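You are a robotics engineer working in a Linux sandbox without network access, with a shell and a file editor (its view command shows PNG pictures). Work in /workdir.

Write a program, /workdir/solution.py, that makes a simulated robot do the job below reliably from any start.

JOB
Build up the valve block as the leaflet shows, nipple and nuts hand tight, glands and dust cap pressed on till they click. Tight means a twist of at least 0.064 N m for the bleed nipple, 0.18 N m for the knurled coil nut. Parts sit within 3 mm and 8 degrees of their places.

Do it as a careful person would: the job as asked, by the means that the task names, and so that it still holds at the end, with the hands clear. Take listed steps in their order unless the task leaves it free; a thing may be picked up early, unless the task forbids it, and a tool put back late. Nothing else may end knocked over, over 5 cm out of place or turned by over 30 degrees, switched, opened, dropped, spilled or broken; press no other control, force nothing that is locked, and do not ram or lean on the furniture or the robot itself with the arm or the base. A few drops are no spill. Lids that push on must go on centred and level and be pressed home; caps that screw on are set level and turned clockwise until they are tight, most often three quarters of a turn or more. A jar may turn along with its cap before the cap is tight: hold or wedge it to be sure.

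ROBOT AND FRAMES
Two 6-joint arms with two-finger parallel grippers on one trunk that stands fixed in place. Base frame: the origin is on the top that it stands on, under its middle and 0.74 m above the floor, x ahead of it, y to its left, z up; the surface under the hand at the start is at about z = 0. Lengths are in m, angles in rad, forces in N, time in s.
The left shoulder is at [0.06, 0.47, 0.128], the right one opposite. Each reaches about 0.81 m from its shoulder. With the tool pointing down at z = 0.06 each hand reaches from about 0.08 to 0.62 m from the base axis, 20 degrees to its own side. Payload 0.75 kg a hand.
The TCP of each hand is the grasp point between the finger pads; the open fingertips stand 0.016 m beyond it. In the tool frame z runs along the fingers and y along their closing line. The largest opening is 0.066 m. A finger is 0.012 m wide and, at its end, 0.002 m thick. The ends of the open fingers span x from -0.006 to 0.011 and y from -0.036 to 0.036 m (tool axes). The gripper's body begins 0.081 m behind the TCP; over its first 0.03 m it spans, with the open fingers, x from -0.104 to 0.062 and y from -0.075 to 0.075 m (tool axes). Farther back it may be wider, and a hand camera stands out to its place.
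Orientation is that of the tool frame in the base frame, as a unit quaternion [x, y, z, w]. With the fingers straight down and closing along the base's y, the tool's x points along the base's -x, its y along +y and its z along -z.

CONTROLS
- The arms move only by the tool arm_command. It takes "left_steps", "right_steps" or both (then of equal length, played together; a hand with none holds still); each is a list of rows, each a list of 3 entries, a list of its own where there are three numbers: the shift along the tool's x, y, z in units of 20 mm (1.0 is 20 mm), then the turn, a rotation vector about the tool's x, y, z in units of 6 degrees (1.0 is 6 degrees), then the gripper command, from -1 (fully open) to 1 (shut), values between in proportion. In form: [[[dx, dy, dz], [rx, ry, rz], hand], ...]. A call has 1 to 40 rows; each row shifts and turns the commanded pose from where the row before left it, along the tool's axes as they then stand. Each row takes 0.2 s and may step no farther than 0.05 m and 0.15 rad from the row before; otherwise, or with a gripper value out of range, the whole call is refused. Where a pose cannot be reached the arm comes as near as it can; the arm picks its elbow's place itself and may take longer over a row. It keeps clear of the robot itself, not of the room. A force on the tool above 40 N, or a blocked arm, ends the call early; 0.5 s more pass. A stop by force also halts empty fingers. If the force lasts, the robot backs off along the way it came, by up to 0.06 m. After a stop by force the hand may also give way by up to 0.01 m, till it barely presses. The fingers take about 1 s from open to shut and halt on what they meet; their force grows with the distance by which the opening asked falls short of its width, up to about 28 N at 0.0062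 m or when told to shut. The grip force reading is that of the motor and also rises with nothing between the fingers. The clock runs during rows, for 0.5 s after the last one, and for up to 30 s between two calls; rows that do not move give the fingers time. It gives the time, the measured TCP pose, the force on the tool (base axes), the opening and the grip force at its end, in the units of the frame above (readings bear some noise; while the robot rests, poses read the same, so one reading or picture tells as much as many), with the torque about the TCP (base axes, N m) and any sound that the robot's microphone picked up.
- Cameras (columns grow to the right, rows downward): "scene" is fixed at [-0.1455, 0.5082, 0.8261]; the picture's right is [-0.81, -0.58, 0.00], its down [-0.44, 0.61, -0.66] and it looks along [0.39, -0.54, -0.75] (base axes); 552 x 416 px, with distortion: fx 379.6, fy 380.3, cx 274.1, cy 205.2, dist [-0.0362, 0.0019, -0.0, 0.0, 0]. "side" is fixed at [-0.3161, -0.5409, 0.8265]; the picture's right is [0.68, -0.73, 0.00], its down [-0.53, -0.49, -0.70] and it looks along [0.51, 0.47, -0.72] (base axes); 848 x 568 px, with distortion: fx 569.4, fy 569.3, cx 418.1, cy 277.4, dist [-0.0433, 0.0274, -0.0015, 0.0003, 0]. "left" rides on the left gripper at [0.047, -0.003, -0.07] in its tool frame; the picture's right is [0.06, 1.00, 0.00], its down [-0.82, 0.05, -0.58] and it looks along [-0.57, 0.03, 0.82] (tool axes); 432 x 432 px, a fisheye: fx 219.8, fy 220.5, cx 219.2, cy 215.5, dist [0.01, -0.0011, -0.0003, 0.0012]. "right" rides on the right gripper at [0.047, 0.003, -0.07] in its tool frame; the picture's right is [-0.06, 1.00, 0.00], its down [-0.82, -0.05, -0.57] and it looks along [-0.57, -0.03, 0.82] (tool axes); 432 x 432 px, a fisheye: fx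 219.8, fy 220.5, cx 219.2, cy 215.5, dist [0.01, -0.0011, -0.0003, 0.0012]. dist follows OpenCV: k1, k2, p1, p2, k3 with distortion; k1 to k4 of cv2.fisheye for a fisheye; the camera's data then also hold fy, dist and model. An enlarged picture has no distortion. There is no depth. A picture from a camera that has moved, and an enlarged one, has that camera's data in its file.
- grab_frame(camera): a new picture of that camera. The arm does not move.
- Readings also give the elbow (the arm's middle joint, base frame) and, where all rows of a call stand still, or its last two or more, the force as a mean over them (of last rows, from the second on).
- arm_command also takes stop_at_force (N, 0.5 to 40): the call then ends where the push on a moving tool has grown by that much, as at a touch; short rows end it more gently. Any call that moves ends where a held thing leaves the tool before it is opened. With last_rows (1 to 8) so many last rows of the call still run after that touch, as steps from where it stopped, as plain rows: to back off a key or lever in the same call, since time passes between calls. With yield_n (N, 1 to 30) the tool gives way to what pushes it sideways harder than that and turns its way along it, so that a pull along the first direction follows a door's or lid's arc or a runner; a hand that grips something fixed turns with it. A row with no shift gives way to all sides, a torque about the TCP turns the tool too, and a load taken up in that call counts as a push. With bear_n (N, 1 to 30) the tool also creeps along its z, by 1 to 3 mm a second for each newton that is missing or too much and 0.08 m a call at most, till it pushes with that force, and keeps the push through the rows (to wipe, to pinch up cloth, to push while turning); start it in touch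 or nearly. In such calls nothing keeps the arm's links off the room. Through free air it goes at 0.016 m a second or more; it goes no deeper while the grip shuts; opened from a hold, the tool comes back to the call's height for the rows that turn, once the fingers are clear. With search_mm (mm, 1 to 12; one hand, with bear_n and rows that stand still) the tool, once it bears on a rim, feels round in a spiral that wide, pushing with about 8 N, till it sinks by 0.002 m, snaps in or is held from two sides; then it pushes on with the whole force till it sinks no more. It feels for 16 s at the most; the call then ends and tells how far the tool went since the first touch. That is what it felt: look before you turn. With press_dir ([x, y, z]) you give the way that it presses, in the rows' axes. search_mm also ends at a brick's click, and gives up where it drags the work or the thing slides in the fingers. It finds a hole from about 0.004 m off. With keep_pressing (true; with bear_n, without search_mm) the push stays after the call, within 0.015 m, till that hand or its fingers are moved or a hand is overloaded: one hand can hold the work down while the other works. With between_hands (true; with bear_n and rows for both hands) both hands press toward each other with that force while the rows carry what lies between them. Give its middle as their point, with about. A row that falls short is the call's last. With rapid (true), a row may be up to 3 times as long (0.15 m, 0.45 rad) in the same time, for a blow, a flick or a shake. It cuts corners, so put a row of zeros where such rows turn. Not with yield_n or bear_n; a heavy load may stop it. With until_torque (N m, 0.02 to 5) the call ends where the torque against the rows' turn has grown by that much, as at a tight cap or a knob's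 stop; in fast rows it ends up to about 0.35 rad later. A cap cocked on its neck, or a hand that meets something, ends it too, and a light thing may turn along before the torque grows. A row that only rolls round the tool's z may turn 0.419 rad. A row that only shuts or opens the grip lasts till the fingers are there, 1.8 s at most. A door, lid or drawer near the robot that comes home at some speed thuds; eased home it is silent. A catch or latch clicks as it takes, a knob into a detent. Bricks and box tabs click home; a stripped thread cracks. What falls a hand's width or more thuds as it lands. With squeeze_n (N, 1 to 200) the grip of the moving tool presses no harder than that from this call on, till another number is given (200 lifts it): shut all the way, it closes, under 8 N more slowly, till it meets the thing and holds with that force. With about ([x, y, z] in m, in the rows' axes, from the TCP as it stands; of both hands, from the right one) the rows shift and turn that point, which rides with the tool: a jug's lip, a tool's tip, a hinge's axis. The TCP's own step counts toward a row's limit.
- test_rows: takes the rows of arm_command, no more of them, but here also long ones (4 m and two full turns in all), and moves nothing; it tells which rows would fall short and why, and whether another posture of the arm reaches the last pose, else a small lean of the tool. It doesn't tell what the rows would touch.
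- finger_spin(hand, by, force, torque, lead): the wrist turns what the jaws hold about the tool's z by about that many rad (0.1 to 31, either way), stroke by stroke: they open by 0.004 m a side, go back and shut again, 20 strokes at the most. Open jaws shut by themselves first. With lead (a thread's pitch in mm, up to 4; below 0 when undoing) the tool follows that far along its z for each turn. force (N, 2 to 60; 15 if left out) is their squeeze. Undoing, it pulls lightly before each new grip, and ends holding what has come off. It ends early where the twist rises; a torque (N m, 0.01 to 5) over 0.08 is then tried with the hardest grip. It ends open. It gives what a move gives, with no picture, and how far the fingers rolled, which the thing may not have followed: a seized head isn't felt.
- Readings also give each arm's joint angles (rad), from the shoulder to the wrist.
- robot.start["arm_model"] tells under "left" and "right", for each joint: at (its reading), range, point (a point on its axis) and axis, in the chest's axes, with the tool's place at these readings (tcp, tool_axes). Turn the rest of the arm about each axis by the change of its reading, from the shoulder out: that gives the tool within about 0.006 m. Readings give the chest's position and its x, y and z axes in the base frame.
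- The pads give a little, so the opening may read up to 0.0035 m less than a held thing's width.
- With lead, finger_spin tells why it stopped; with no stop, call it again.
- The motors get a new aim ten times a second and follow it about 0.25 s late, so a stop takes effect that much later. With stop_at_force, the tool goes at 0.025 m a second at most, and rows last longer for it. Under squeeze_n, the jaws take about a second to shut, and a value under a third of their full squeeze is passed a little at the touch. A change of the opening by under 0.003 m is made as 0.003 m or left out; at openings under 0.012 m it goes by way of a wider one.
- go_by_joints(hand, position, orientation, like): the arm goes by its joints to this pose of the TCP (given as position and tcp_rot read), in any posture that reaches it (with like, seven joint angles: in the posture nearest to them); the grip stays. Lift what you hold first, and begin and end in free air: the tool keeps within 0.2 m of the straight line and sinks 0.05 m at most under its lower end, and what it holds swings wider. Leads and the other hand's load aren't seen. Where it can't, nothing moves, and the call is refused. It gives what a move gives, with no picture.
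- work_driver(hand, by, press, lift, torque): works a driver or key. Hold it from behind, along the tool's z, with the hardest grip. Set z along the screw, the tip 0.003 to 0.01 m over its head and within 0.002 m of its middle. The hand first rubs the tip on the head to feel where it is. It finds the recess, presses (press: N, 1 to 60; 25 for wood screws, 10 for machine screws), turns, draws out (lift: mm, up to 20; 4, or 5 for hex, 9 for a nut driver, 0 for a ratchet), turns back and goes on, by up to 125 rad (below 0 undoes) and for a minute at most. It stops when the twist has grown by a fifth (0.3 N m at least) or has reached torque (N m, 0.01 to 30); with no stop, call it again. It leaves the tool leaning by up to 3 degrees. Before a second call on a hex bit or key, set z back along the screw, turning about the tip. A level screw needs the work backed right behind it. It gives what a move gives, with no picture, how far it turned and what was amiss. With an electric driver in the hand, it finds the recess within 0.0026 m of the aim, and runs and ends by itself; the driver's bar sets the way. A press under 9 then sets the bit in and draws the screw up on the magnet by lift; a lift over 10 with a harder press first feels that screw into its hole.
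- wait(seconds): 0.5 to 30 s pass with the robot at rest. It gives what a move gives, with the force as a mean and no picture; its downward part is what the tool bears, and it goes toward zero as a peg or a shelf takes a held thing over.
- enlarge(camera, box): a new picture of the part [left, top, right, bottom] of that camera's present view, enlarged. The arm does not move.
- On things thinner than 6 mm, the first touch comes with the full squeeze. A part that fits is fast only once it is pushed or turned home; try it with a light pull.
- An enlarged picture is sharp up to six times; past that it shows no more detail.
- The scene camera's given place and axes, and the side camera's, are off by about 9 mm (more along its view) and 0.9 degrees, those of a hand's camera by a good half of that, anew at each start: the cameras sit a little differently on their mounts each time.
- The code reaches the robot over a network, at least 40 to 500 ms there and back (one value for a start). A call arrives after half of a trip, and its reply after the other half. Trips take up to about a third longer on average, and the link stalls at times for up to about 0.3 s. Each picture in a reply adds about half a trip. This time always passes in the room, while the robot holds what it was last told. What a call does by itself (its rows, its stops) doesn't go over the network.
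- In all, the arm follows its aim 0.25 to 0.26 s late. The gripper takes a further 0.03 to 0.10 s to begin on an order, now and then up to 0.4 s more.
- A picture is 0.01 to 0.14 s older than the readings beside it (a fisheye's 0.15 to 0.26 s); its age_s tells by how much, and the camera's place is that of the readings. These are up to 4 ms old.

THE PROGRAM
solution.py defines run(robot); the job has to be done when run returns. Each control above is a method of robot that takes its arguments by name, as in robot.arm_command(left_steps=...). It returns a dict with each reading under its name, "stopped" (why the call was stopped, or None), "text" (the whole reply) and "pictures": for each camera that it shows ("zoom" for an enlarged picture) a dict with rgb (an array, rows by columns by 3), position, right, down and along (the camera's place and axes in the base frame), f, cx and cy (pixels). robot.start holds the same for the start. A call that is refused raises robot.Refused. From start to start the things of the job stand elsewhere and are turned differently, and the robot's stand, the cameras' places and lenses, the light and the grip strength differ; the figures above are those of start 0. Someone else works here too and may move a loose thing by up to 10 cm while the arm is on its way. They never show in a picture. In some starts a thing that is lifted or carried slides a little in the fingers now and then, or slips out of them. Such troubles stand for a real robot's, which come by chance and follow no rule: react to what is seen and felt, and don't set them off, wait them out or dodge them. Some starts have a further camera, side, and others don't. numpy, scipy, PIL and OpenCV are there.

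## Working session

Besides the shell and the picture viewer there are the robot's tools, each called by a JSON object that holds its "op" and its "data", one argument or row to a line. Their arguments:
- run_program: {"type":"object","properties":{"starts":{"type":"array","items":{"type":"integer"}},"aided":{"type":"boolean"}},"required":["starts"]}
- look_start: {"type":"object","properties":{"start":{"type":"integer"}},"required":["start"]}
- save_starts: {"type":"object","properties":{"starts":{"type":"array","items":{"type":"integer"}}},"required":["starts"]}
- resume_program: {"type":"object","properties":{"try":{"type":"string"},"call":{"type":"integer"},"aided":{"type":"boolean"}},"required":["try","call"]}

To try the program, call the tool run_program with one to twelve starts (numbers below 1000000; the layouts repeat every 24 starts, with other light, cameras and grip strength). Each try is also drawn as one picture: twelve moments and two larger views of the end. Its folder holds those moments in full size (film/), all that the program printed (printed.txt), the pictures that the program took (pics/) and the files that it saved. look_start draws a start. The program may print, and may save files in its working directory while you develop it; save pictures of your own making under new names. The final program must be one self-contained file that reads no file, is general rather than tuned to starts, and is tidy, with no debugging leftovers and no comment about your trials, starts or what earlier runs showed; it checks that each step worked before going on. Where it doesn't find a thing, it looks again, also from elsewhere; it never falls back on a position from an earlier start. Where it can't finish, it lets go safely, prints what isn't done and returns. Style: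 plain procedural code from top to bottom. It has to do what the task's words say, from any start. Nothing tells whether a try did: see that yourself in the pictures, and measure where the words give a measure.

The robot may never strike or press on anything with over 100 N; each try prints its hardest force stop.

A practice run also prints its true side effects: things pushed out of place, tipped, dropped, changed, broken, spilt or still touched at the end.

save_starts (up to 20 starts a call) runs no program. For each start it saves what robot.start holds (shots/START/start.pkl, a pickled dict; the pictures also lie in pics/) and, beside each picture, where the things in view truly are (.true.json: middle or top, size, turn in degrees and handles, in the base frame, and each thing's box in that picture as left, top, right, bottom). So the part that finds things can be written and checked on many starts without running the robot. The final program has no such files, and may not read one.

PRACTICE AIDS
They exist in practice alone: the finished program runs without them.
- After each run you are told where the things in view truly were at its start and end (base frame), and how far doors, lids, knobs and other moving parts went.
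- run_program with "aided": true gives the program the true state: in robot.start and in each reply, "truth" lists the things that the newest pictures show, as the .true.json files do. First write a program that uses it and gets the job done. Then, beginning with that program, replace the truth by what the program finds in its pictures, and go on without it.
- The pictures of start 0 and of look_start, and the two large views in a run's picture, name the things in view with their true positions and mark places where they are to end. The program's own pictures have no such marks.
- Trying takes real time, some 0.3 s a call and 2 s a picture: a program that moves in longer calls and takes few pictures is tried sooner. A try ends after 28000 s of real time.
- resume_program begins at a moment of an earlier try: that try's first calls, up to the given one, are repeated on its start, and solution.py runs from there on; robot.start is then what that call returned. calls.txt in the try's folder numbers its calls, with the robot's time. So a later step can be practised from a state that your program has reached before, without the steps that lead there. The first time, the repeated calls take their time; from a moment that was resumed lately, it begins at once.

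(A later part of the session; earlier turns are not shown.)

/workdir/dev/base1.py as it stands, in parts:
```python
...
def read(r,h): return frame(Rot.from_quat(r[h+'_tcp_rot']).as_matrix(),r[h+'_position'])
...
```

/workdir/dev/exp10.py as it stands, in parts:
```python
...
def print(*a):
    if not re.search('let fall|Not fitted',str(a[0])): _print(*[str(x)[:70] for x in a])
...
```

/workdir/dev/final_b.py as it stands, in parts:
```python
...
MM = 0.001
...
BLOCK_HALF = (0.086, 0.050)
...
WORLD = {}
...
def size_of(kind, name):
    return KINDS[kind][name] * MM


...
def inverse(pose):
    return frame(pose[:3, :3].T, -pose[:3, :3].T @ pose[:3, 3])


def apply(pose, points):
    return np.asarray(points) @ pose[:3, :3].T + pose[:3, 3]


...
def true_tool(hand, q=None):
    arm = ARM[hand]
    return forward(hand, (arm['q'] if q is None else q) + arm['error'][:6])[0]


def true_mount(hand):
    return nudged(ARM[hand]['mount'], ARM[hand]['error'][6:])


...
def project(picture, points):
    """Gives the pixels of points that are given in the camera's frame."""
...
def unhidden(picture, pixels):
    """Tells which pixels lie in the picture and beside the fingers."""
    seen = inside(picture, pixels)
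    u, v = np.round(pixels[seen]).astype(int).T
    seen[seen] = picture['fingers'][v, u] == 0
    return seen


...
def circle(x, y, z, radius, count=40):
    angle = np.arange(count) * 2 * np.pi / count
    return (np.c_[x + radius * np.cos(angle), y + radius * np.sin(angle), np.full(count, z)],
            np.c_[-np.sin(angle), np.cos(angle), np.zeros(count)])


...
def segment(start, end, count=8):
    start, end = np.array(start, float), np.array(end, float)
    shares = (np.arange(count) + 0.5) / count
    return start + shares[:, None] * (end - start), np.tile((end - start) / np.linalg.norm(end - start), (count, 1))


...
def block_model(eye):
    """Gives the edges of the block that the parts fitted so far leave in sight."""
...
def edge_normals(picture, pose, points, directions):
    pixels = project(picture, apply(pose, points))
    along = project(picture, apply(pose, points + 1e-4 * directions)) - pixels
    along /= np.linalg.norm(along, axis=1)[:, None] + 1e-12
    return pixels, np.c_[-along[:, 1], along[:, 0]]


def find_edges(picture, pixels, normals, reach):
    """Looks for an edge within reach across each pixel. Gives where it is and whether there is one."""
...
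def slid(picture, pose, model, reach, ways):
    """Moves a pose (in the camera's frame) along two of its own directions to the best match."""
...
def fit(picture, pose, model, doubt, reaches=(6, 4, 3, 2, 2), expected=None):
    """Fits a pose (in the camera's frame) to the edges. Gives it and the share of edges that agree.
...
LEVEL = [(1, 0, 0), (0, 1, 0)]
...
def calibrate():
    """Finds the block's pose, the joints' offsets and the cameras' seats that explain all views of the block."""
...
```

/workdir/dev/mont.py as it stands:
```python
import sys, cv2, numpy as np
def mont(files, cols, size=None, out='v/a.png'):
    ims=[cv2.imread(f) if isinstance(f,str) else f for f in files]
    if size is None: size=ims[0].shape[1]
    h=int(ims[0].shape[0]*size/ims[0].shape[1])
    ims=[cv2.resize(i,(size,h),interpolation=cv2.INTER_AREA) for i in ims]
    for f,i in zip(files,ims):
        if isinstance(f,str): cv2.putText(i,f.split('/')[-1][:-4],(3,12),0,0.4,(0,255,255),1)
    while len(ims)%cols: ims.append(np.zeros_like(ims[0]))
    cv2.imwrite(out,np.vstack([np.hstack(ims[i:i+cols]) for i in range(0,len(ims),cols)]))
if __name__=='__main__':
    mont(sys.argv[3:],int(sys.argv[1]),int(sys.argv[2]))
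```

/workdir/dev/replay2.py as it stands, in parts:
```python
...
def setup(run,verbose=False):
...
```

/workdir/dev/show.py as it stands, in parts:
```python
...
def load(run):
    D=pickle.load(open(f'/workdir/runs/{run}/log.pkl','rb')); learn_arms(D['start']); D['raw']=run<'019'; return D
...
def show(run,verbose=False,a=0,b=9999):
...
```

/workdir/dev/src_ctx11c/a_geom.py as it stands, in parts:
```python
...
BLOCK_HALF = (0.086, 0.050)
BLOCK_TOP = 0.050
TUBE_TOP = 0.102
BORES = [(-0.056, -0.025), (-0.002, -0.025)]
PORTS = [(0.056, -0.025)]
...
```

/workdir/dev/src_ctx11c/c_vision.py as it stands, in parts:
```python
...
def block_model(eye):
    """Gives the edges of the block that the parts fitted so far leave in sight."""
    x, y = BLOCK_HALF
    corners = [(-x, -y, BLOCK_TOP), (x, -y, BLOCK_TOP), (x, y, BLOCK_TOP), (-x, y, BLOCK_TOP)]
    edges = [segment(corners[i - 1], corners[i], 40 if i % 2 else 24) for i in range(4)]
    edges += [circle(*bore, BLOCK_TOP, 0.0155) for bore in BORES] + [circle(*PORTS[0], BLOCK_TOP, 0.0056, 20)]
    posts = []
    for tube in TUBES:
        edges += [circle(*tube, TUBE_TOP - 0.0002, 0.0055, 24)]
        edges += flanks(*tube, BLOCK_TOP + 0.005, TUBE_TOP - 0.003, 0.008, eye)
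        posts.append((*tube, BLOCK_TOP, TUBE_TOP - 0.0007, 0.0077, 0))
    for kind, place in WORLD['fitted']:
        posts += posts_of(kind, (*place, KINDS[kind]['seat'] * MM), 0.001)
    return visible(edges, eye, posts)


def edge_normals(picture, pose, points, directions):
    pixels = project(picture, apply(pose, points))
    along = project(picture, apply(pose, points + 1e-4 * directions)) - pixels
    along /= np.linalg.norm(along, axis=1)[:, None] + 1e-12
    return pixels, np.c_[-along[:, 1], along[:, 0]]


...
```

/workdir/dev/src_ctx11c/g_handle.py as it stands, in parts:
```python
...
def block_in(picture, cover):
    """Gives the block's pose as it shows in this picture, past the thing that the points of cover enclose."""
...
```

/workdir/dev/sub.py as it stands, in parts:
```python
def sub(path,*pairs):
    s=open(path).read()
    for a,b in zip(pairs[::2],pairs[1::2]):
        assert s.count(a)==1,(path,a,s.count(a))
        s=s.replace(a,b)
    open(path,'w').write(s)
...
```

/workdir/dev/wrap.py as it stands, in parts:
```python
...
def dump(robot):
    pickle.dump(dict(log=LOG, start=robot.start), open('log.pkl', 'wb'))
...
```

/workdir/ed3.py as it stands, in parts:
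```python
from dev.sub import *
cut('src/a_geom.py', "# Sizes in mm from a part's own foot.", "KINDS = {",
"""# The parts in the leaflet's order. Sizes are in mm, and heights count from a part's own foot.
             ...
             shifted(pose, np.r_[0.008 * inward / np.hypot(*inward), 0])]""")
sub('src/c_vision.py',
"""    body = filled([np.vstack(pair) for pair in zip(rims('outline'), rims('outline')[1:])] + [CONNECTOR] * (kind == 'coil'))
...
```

```bash
cd /workdir; cat > t96.py <<'E'
import sys,os,glob,time; sys.path.insert(0,'/workdir/dev')
from show import *
from mont import mont
np.set_printoptions(precision=2)
B=pickle.load(open('blocks.pkl','rb'))
def masked(b):
    p=dict(b['picture']); p['soft']=cv2.GaussianBlur(np.sqrt(p['rgb'].astype(np.float32))*16,(0,0),0.9); q=dict(p,fingers=p['fingers'].copy())
    cv2.fillConvexPoly(q['fingers'],cv2.convexHull(project(p,apply(inverse(p['pose']),b['cover'])).astype(np.int32)),1); return p,q
W2=(0.0015, 0.0015, 0.001, 0.004, 0.004, 0.005)
R=[]
for i,b in enumerate(B):
    WORLD['fitted']=b['fitted']; WORLD['block']=b['wb']; p,q=masked(b); e=inverse(p['pose'])@b['wb']
    top=[*b['place'],size_of(b['kind'],'mouth')]
    f=[fit(q,g,block_model,W2,(5,4,3,2,2)) for g in (e,slid(q,e,block_model,12,LEVEL))]
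    s,sh=max(f,key=lambda r:r[1]); old=inverse(p['pose'])@b['pose']
    R.append((np.linalg.norm((inverse(s)@old@[*top,1]-[*top,1])[:2])*1000,i,s,old,sh,b['share'],f[0][1],f[1][1],np.linalg.norm((inverse(s)@e@[*top,1]-[*top,1])[:2])*1000))
R.sort(key=lambda r:-r[0]); print(np.percentile([r[0] for r in R],[50,90,97,99,100]),np.percentile([r[4] for r in R],[0,1,3,10,50]))
I=[]
for d,i,s,old,sh,sh0,f0,f1,far in R[:12]:
    b=B[i]; WORLD['fitted']=b['fitted']; p,q=masked(b); print(b['run'],b['call'],b['hand'],b['kind'],b['mode'],'d %.1f share %.2f old %.2f (%.2f %.2f) far %.1f'%(d,sh,sh0,f0,f1,far))
    im=np.clip(np.sqrt(p['rgb'][...,::-1]/255.)*255,0,255).astype(np.uint8).copy(); im=cv2.resize(im,None,fx=2,fy=2,interpolation=cv2.INTER_CUBIC)
    for seen,c in ((old,(0,0,255)),(s,(0,255,0))):
        px=project(p,apply(seen,block_model(inverse(seen)[:3,3])[0]))
        for u,v in px[unhidden(q,px)]: cv2.circle(im,(int(2*u+1),int(2*v+1)),2,c,-1)
    I.append(im)
mont(I[:8],4,500)
E
time python3 t96.py
```

```text
[0.03 0.12 0.37 1.11 3.73] [0.65 0.7  0.72 0.79 0.9 ]
022_start132 649 left coil held d 3.7 share 0.97 old 0.61 (0.63 0.97) far 3.1
025_start195 642 left coil held d 2.9 share 1.00 old 0.80 (0.83 1.00) far 2.2
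025_start195 574 right coil held d 2.6 share 1.00 old 1.00 (0.95 1.00) far 2.3
022_start132 680 left nut held d 2.4 share 0.81 old 0.63 (0.67 0.81) far 2.6
022_start133 338 left cap held d 2.3 share 0.74 old 0.30 (0.32 0.74) far 2.1
022_start126 622 right coil held d 2.3 share 0.88 old 0.76 (0.75 0.88) far 2.4
021_start37 639 right seal after d 2.1 share 0.80 old 0.59 (0.60 0.80) far 2.1
021_start37 752 right seal after d 1.5 share 0.71 old 0.64 (0.65 0.71) far 2.1
022_start124 825 right nut after d 1.5 share 1.00 old 0.69 (0.67 1.00) far 1.6
021_start37 695 right seal after d 1.5 share 0.70 old 0.64 (0.69 0.70) far 1.8
021_start37 583 right seal after d 1.4 share 0.73 old 0.63 (0.73 0.72) far 1.8
022_start130 921 right nut after d 1.4 share 0.92 old 0.91 (0.91 0.92) far 1.5
real	3m49.366s
user	3m37.438s
sys	0m10.380s
```

View /workdir/v/a.png

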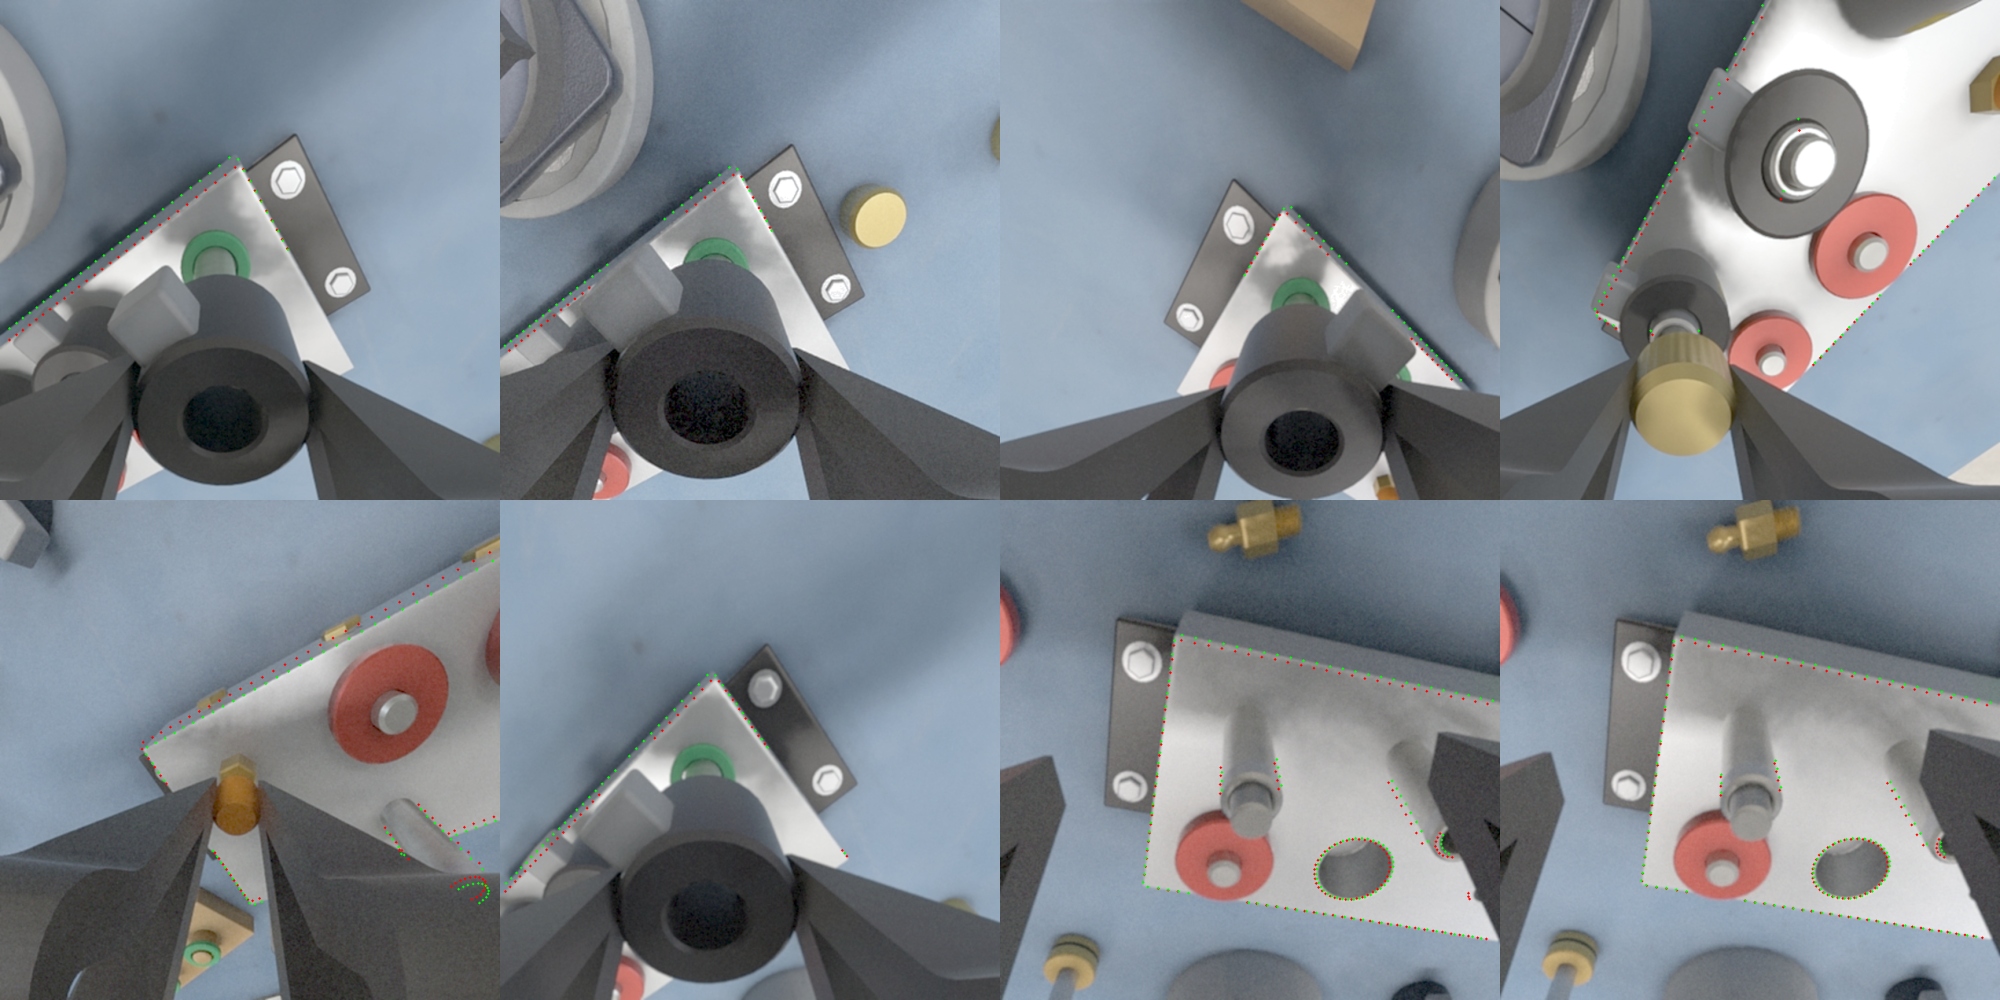

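```bash
cd /workdir; cat > t97.py <<'E'
import sys,os,glob,time; sys.path.insert(0,'/workdir/dev')
from show import *
np.set_printoptions(precision=2)
B=pickle.load(open('blocks.pkl','rb'))[::4]
H=np.arange(-6,12.1,1); acc={k:[] for k in ('+y','-y','+x','-x')}
for b in B:
    if b['share']<.85 or len(b['fitted'])>10: continue
    p=dict(b['picture']); p['soft']=cv2.GaussianBlur(np.sqrt(p['rgb'].astype(np.float32))*16,(0,0),0.9); s=inverse(p['pose'])@b['pose']; eye=inverse(s)[:3,3]
    x,y=BLOCK_HALF
    for k,ends,vis in (('+y',[(-x,y),(x,y)],eye[1]>y+.03),('-y',[(-x,-y),(x,-y)],eye[1]<-y-.03),('+x',[(x,-y),(x,y)],eye[0]>x+.02),('-x',[(-x,-y),(-x,y)],eye[0]<-x-.02)):
        if not vis: continue
        row=[]
        for h in H:
            px,n=edge_normals(p,s,*segment([*ends[0],h*MM],[*ends[1],h*MM],40)); ok=unhidden(p,px)
            if ok.sum()<10: break
            f,t=find_edges(p,px[ok],n[ok],2); row.append((t&(np.linalg.norm(f-px[ok],axis=1)<.5)).mean())
        else: acc[k].append(row)
print(H)
for k,v in acc.items(): print(k,len(v),np.mean(v,axis=0) if v else '')
E
time python3 t97.py
```

```text
[-6. -5. -4. -3. -2. -1.  0.  1.  2.  3.  4.  5.  6.  7.  8.  9. 10. 11. 12.]
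+y 8 [0.08 0.06 0.07 0.11 0.1  0.07 0.02 0.04 0.25 0.26 0.46 0.5  0.7  0.46 0.02 0.   0.   0.   0.  ]
-y 7 [0.03 0.03 0.06 0.08 0.12 0.15 0.17 0.18 0.12 0.06 0.09 0.21 0.74 0.68 0.27 0.04 0.04 0.07 0.05]
+x 0 
-x 10 [0.04 0.04 0.04 0.03 0.03 0.03 0.02 0.06 0.19 0.37 0.63 0.82 0.86 0.57 0.22 0.07 0.02 0.01 0.02]
real	0m1.943s
user	0m1.007s
sys	0m1.062s
```

```bash
cd /workdir; python3 - <<'E'
import sys; sys.path.insert(0,'/workdir')
from dev.sub import *
sub('src/c_vision.py',"""    corners = [(-x, -y, BLOCK_TOP), (x, -y, BLOCK_TOP), (x, y, BLOCK_TOP), (-x, y, BLOCK_TOP)]
    edges = [segment(corners[i - 1], corners[i], 40 if i % 2 else 24) for i in range(4)]
    edges += [circle(*bore, BLOCK_TOP, 0.0155) for bore in BORES] + [circle(*PORTS[0], BLOCK_TOP, 0.0056, 20)]
""","""    corners = [(-x, -y), (x, -y), (x, y), (-x, y)]
    edges = [circle(*bore, BLOCK_TOP, 0.0155) for bore in BORES] + [circle(*PORTS[0], BLOCK_TOP, 0.0056, 20)]
    for i, beyond in enumerate((-eye[0] - x, -eye[1] - y, eye[0] - x, eye[1] - y)):
        for height in (BLOCK_TOP, BLOCK_FOOT)[:1 + int(beyond > 0.005)]:
            edges.append(segment((*corners[i - 1], height), (*corners[i], height), 40 if i % 2 else 24))
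""")
sub('src/a_geom.py',"BLOCK_TOP = 0.050\n","BLOCK_FOOT = 0.006\nBLOCK_TOP = 0.050\n")
E
cat dev/sub.py; grep -n "block_model" src/*.py; sed -i 's/s,sh=max(f,key=lambda r:r\[1\]); old/s,sh=f[int(f[1][1]>f[0][1]+.03)]; old/' t96.py; time python3 t96.py
```

```text
def sub(path,*pairs):
    s=open(path).read()
    for a,b in zip(pairs[::2],pairs[1::2]):
        assert s.count(a)==1,(path,a,s.count(a))
        s=s.replace(a,b)
    open(path,'w').write(s)
def cut(path,a,b,new):
    s=open(path).read(); i=s.index(a); j=s.index(b,i) if b else len(s)
    open(path,'w').write(s[:i]+new+s[j:])
src/c_vision.py:168:def block_model(eye):
src/e_block.py:16:    points, directions = block_model(np.array([0, 0, 1.0]))
src/e_block.py:26:    fits = [fit(picture, inverse(picture['pose']) @ pose, block_model, FREE, (12, 10, 8, 6, 4, 3, 2, 2))
src/e_block.py:59:        seen = slid(picture, inverse(picture['pose']) @ WORLD['block'], block_model, 50, LEVEL)
src/e_block.py:60:        seen, share = fit(picture, seen, block_model, FREE, (10, 8, 6, 4, 3, 2, 2))
src/g_handle.py:375:    seen, share = fit(picture, inverse(picture['pose']) @ WORLD['block'], block_model,
[0.03 0.19 0.55 1.   2.38] [0.58 0.69 0.73 0.78 0.9 ]
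022_start132 680 left nut held d 2.4 share 0.81 old 0.63 (0.67 0.81) far 2.6
022_start133 338 left cap held d 2.3 share 0.75 old 0.30 (0.75 0.76) far 2.0
021_start37 639 right seal after d 2.1 share 0.78 old 0.59 (0.78 0.78) far 2.0
021_start37 752 right seal after d 1.5 share 0.76 old 0.64 (0.76 0.76) far 2.1
021_start37 695 right seal after d 1.5 share 0.75 old 0.64 (0.75 0.76) far 1.8
022_start124 825 right nut after d 1.5 share 0.97 old 0.69 (0.76 0.97) far 1.6
021_start37 583 right seal after d 1.4 share 0.77 old 0.63 (0.77 0.77) far 1.8
022_start132 537 left seal after d 1.3 share 0.83 old 0.52 (0.67 0.83) far 1.3
022_start133 993 right nut after d 1.2 share 0.96 old 0.57 (0.84 0.96) far 1.4
025_start171 1277 left coil after d 1.2 share 0.85 old 0.72 (0.85 0.85) far 0.7
025_start195 882 left coil after d 1.1 share 0.91 old 0.81 (0.91 0.91) far 0.8
026_start147 524 left seal held d 1.1 share 0.78 old 0.69 (0.78 0.76) far 1.3
real	3m50.049s
user	3m38.836s
sys	0m9.806s
```

View /workdir/v/a.png

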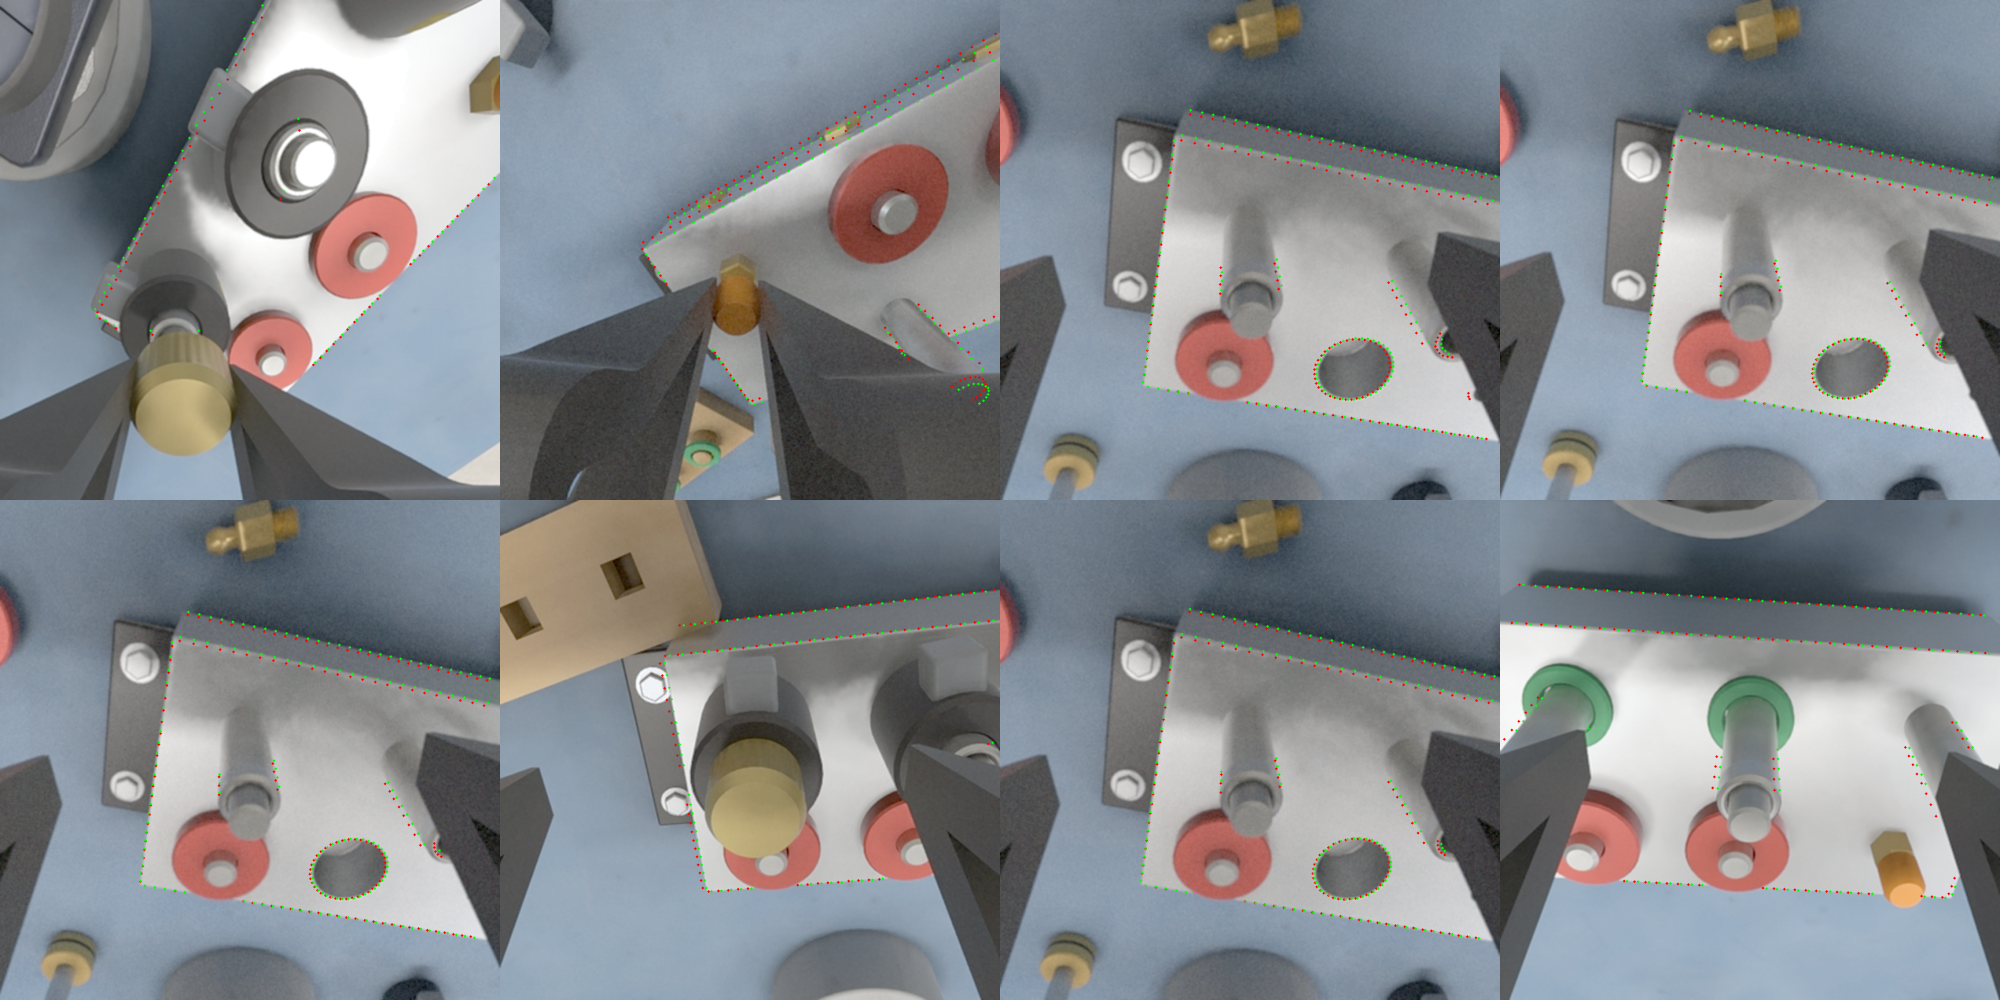

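```bash
cd /workdir; python3 - <<'E'
import sys; sys.path.insert(0,'/workdir')
from dev.sub import *
sub('src/g_handle.py',"""    seen, share = fit(picture, inverse(picture['pose']) @ WORLD['block'], block_model,
                      (0.001, 0.001, 0.0005, 0.003, 0.003, 0.004), (5, 4, 3, 2, 2))
""","""    expected = inverse(picture['pose']) @ WORLD['block']
    near, far = [fit(picture, guess, block_model, (0.0015, 0.0015, 0.001, 0.004, 0.004, 0.005), (5, 4, 3, 2, 2))
                 for guess in (expected, slid(picture, expected, block_model, 12, LEVEL))]
    seen, share = far if far[1] > near[1] + 0.03 else near
""")
E
cat > t98.py <<'E'
import sys,os,glob; sys.path.insert(0,'dev')
import replay2
from replay2 import *
import show
np.set_printoptions(precision=2)
new=show.block_model; src=open('dev/src_ctx11c/c_vision.py').read(); src=src[src.index('def block_model'):src.index('def edge_normals')].replace('block_model','old_model'); exec(src,show.__dict__)
B=pickle.load(open('blocks.pkl','rb'))
for run in sys.argv[1:]:
    D=load(run); st=run.split('start')[1]; os.makedirs(f'shots/{st}',exist_ok=True)
    if not os.path.exists(f'shots/{st}/start.pkl'): pickle.dump(D['start'],open(f'shots/{st}/start.pkl','wb'))
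    ref=[]
    for b in B:
        if b['run']!=run: continue
        p=dict(b['picture']); p['soft']=cv2.GaussianBlur(np.sqrt(p['rgb'].astype(np.float32))*16,(0,0),0.9); WORLD['fitted']=b['fitted']; WORLD['block']=b['wb']; show.block_model=new
        ref.append((b['hand'],p['q'],inverse(p['pose'])@block_in(p,b['cover']),[*b['place'],.07]))
    for name,m in (('old',show.old_model),('new',new)):
        show.block_model=m; R=setup(run)
        d=np.array([apply(true_tool(h,q)@true_mount(h)@s,pt)-apply(WORLD['block'],pt) for h,q,s,pt in ref])*1000
        mis=calibrate()
        print(run,name,len(WORLD['views']),'misfit mean %.2f'%mis.mean(),'later rms xy %.2f z %.2f max %.1f'%(np.sqrt((d[:,:2]**2).sum(1).mean()),np.sqrt((d[:,2]**2).mean()),np.linalg.norm(d,axis=1).max()),flush=True)
E
time python3 t98.py 022_start132 022_start133 021_start37 023_start125 022_start126 026_start147 023_start144 021_start59
```

```text
022_start132 old 20 misfit mean 1.70 later rms xy 1.09 z 0.54 max 2.9
022_start132 new 20 misfit mean 1.73 later rms xy 1.04 z 0.52 max 2.9
022_start133 old 20 misfit mean 2.23 later rms xy 1.12 z 0.88 max 2.3
022_start133 new 20 misfit mean 2.28 later rms xy 1.11 z 0.90 max 2.3
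021_start37 old 18 misfit mean 2.97 later rms xy 1.23 z 0.81 max 3.4
021_start37 new 17 misfit mean 2.73 later rms xy 1.22 z 0.77 max 3.7
023_start125 old 20 misfit mean 2.41 later rms xy 0.89 z 0.42 max 1.8
023_start125 new 20 misfit mean 2.29 later rms xy 0.75 z 0.43 max 1.5
022_start126 old 18 misfit mean 2.48 later rms xy 0.67 z 0.52 max 1.7
022_start126 new 18 misfit mean 2.61 later rms xy 0.69 z 0.50 max 1.6
026_start147 old 20 misfit mean 2.24 later rms xy 0.68 z 0.43 max 1.9
026_start147 new 20 misfit mean 2.16 later rms xy 0.71 z 0.44 max 1.9
023_start144 old 20 misfit mean 2.83 later rms xy 0.62 z 0.45 max 1.9
023_start144 new 20 misfit mean 2.89 later rms xy 0.58 z 0.46 max 1.9
021_start59 old 17 misfit mean 3.42 later rms xy 0.85 z 0.42 max 1.5
021_start59 new 17 misfit mean 3.38 later rms xy 0.65 z 0.44 max 1.5
real	3m5.152s
user	3m4.207s
sys	0m2.828s
```

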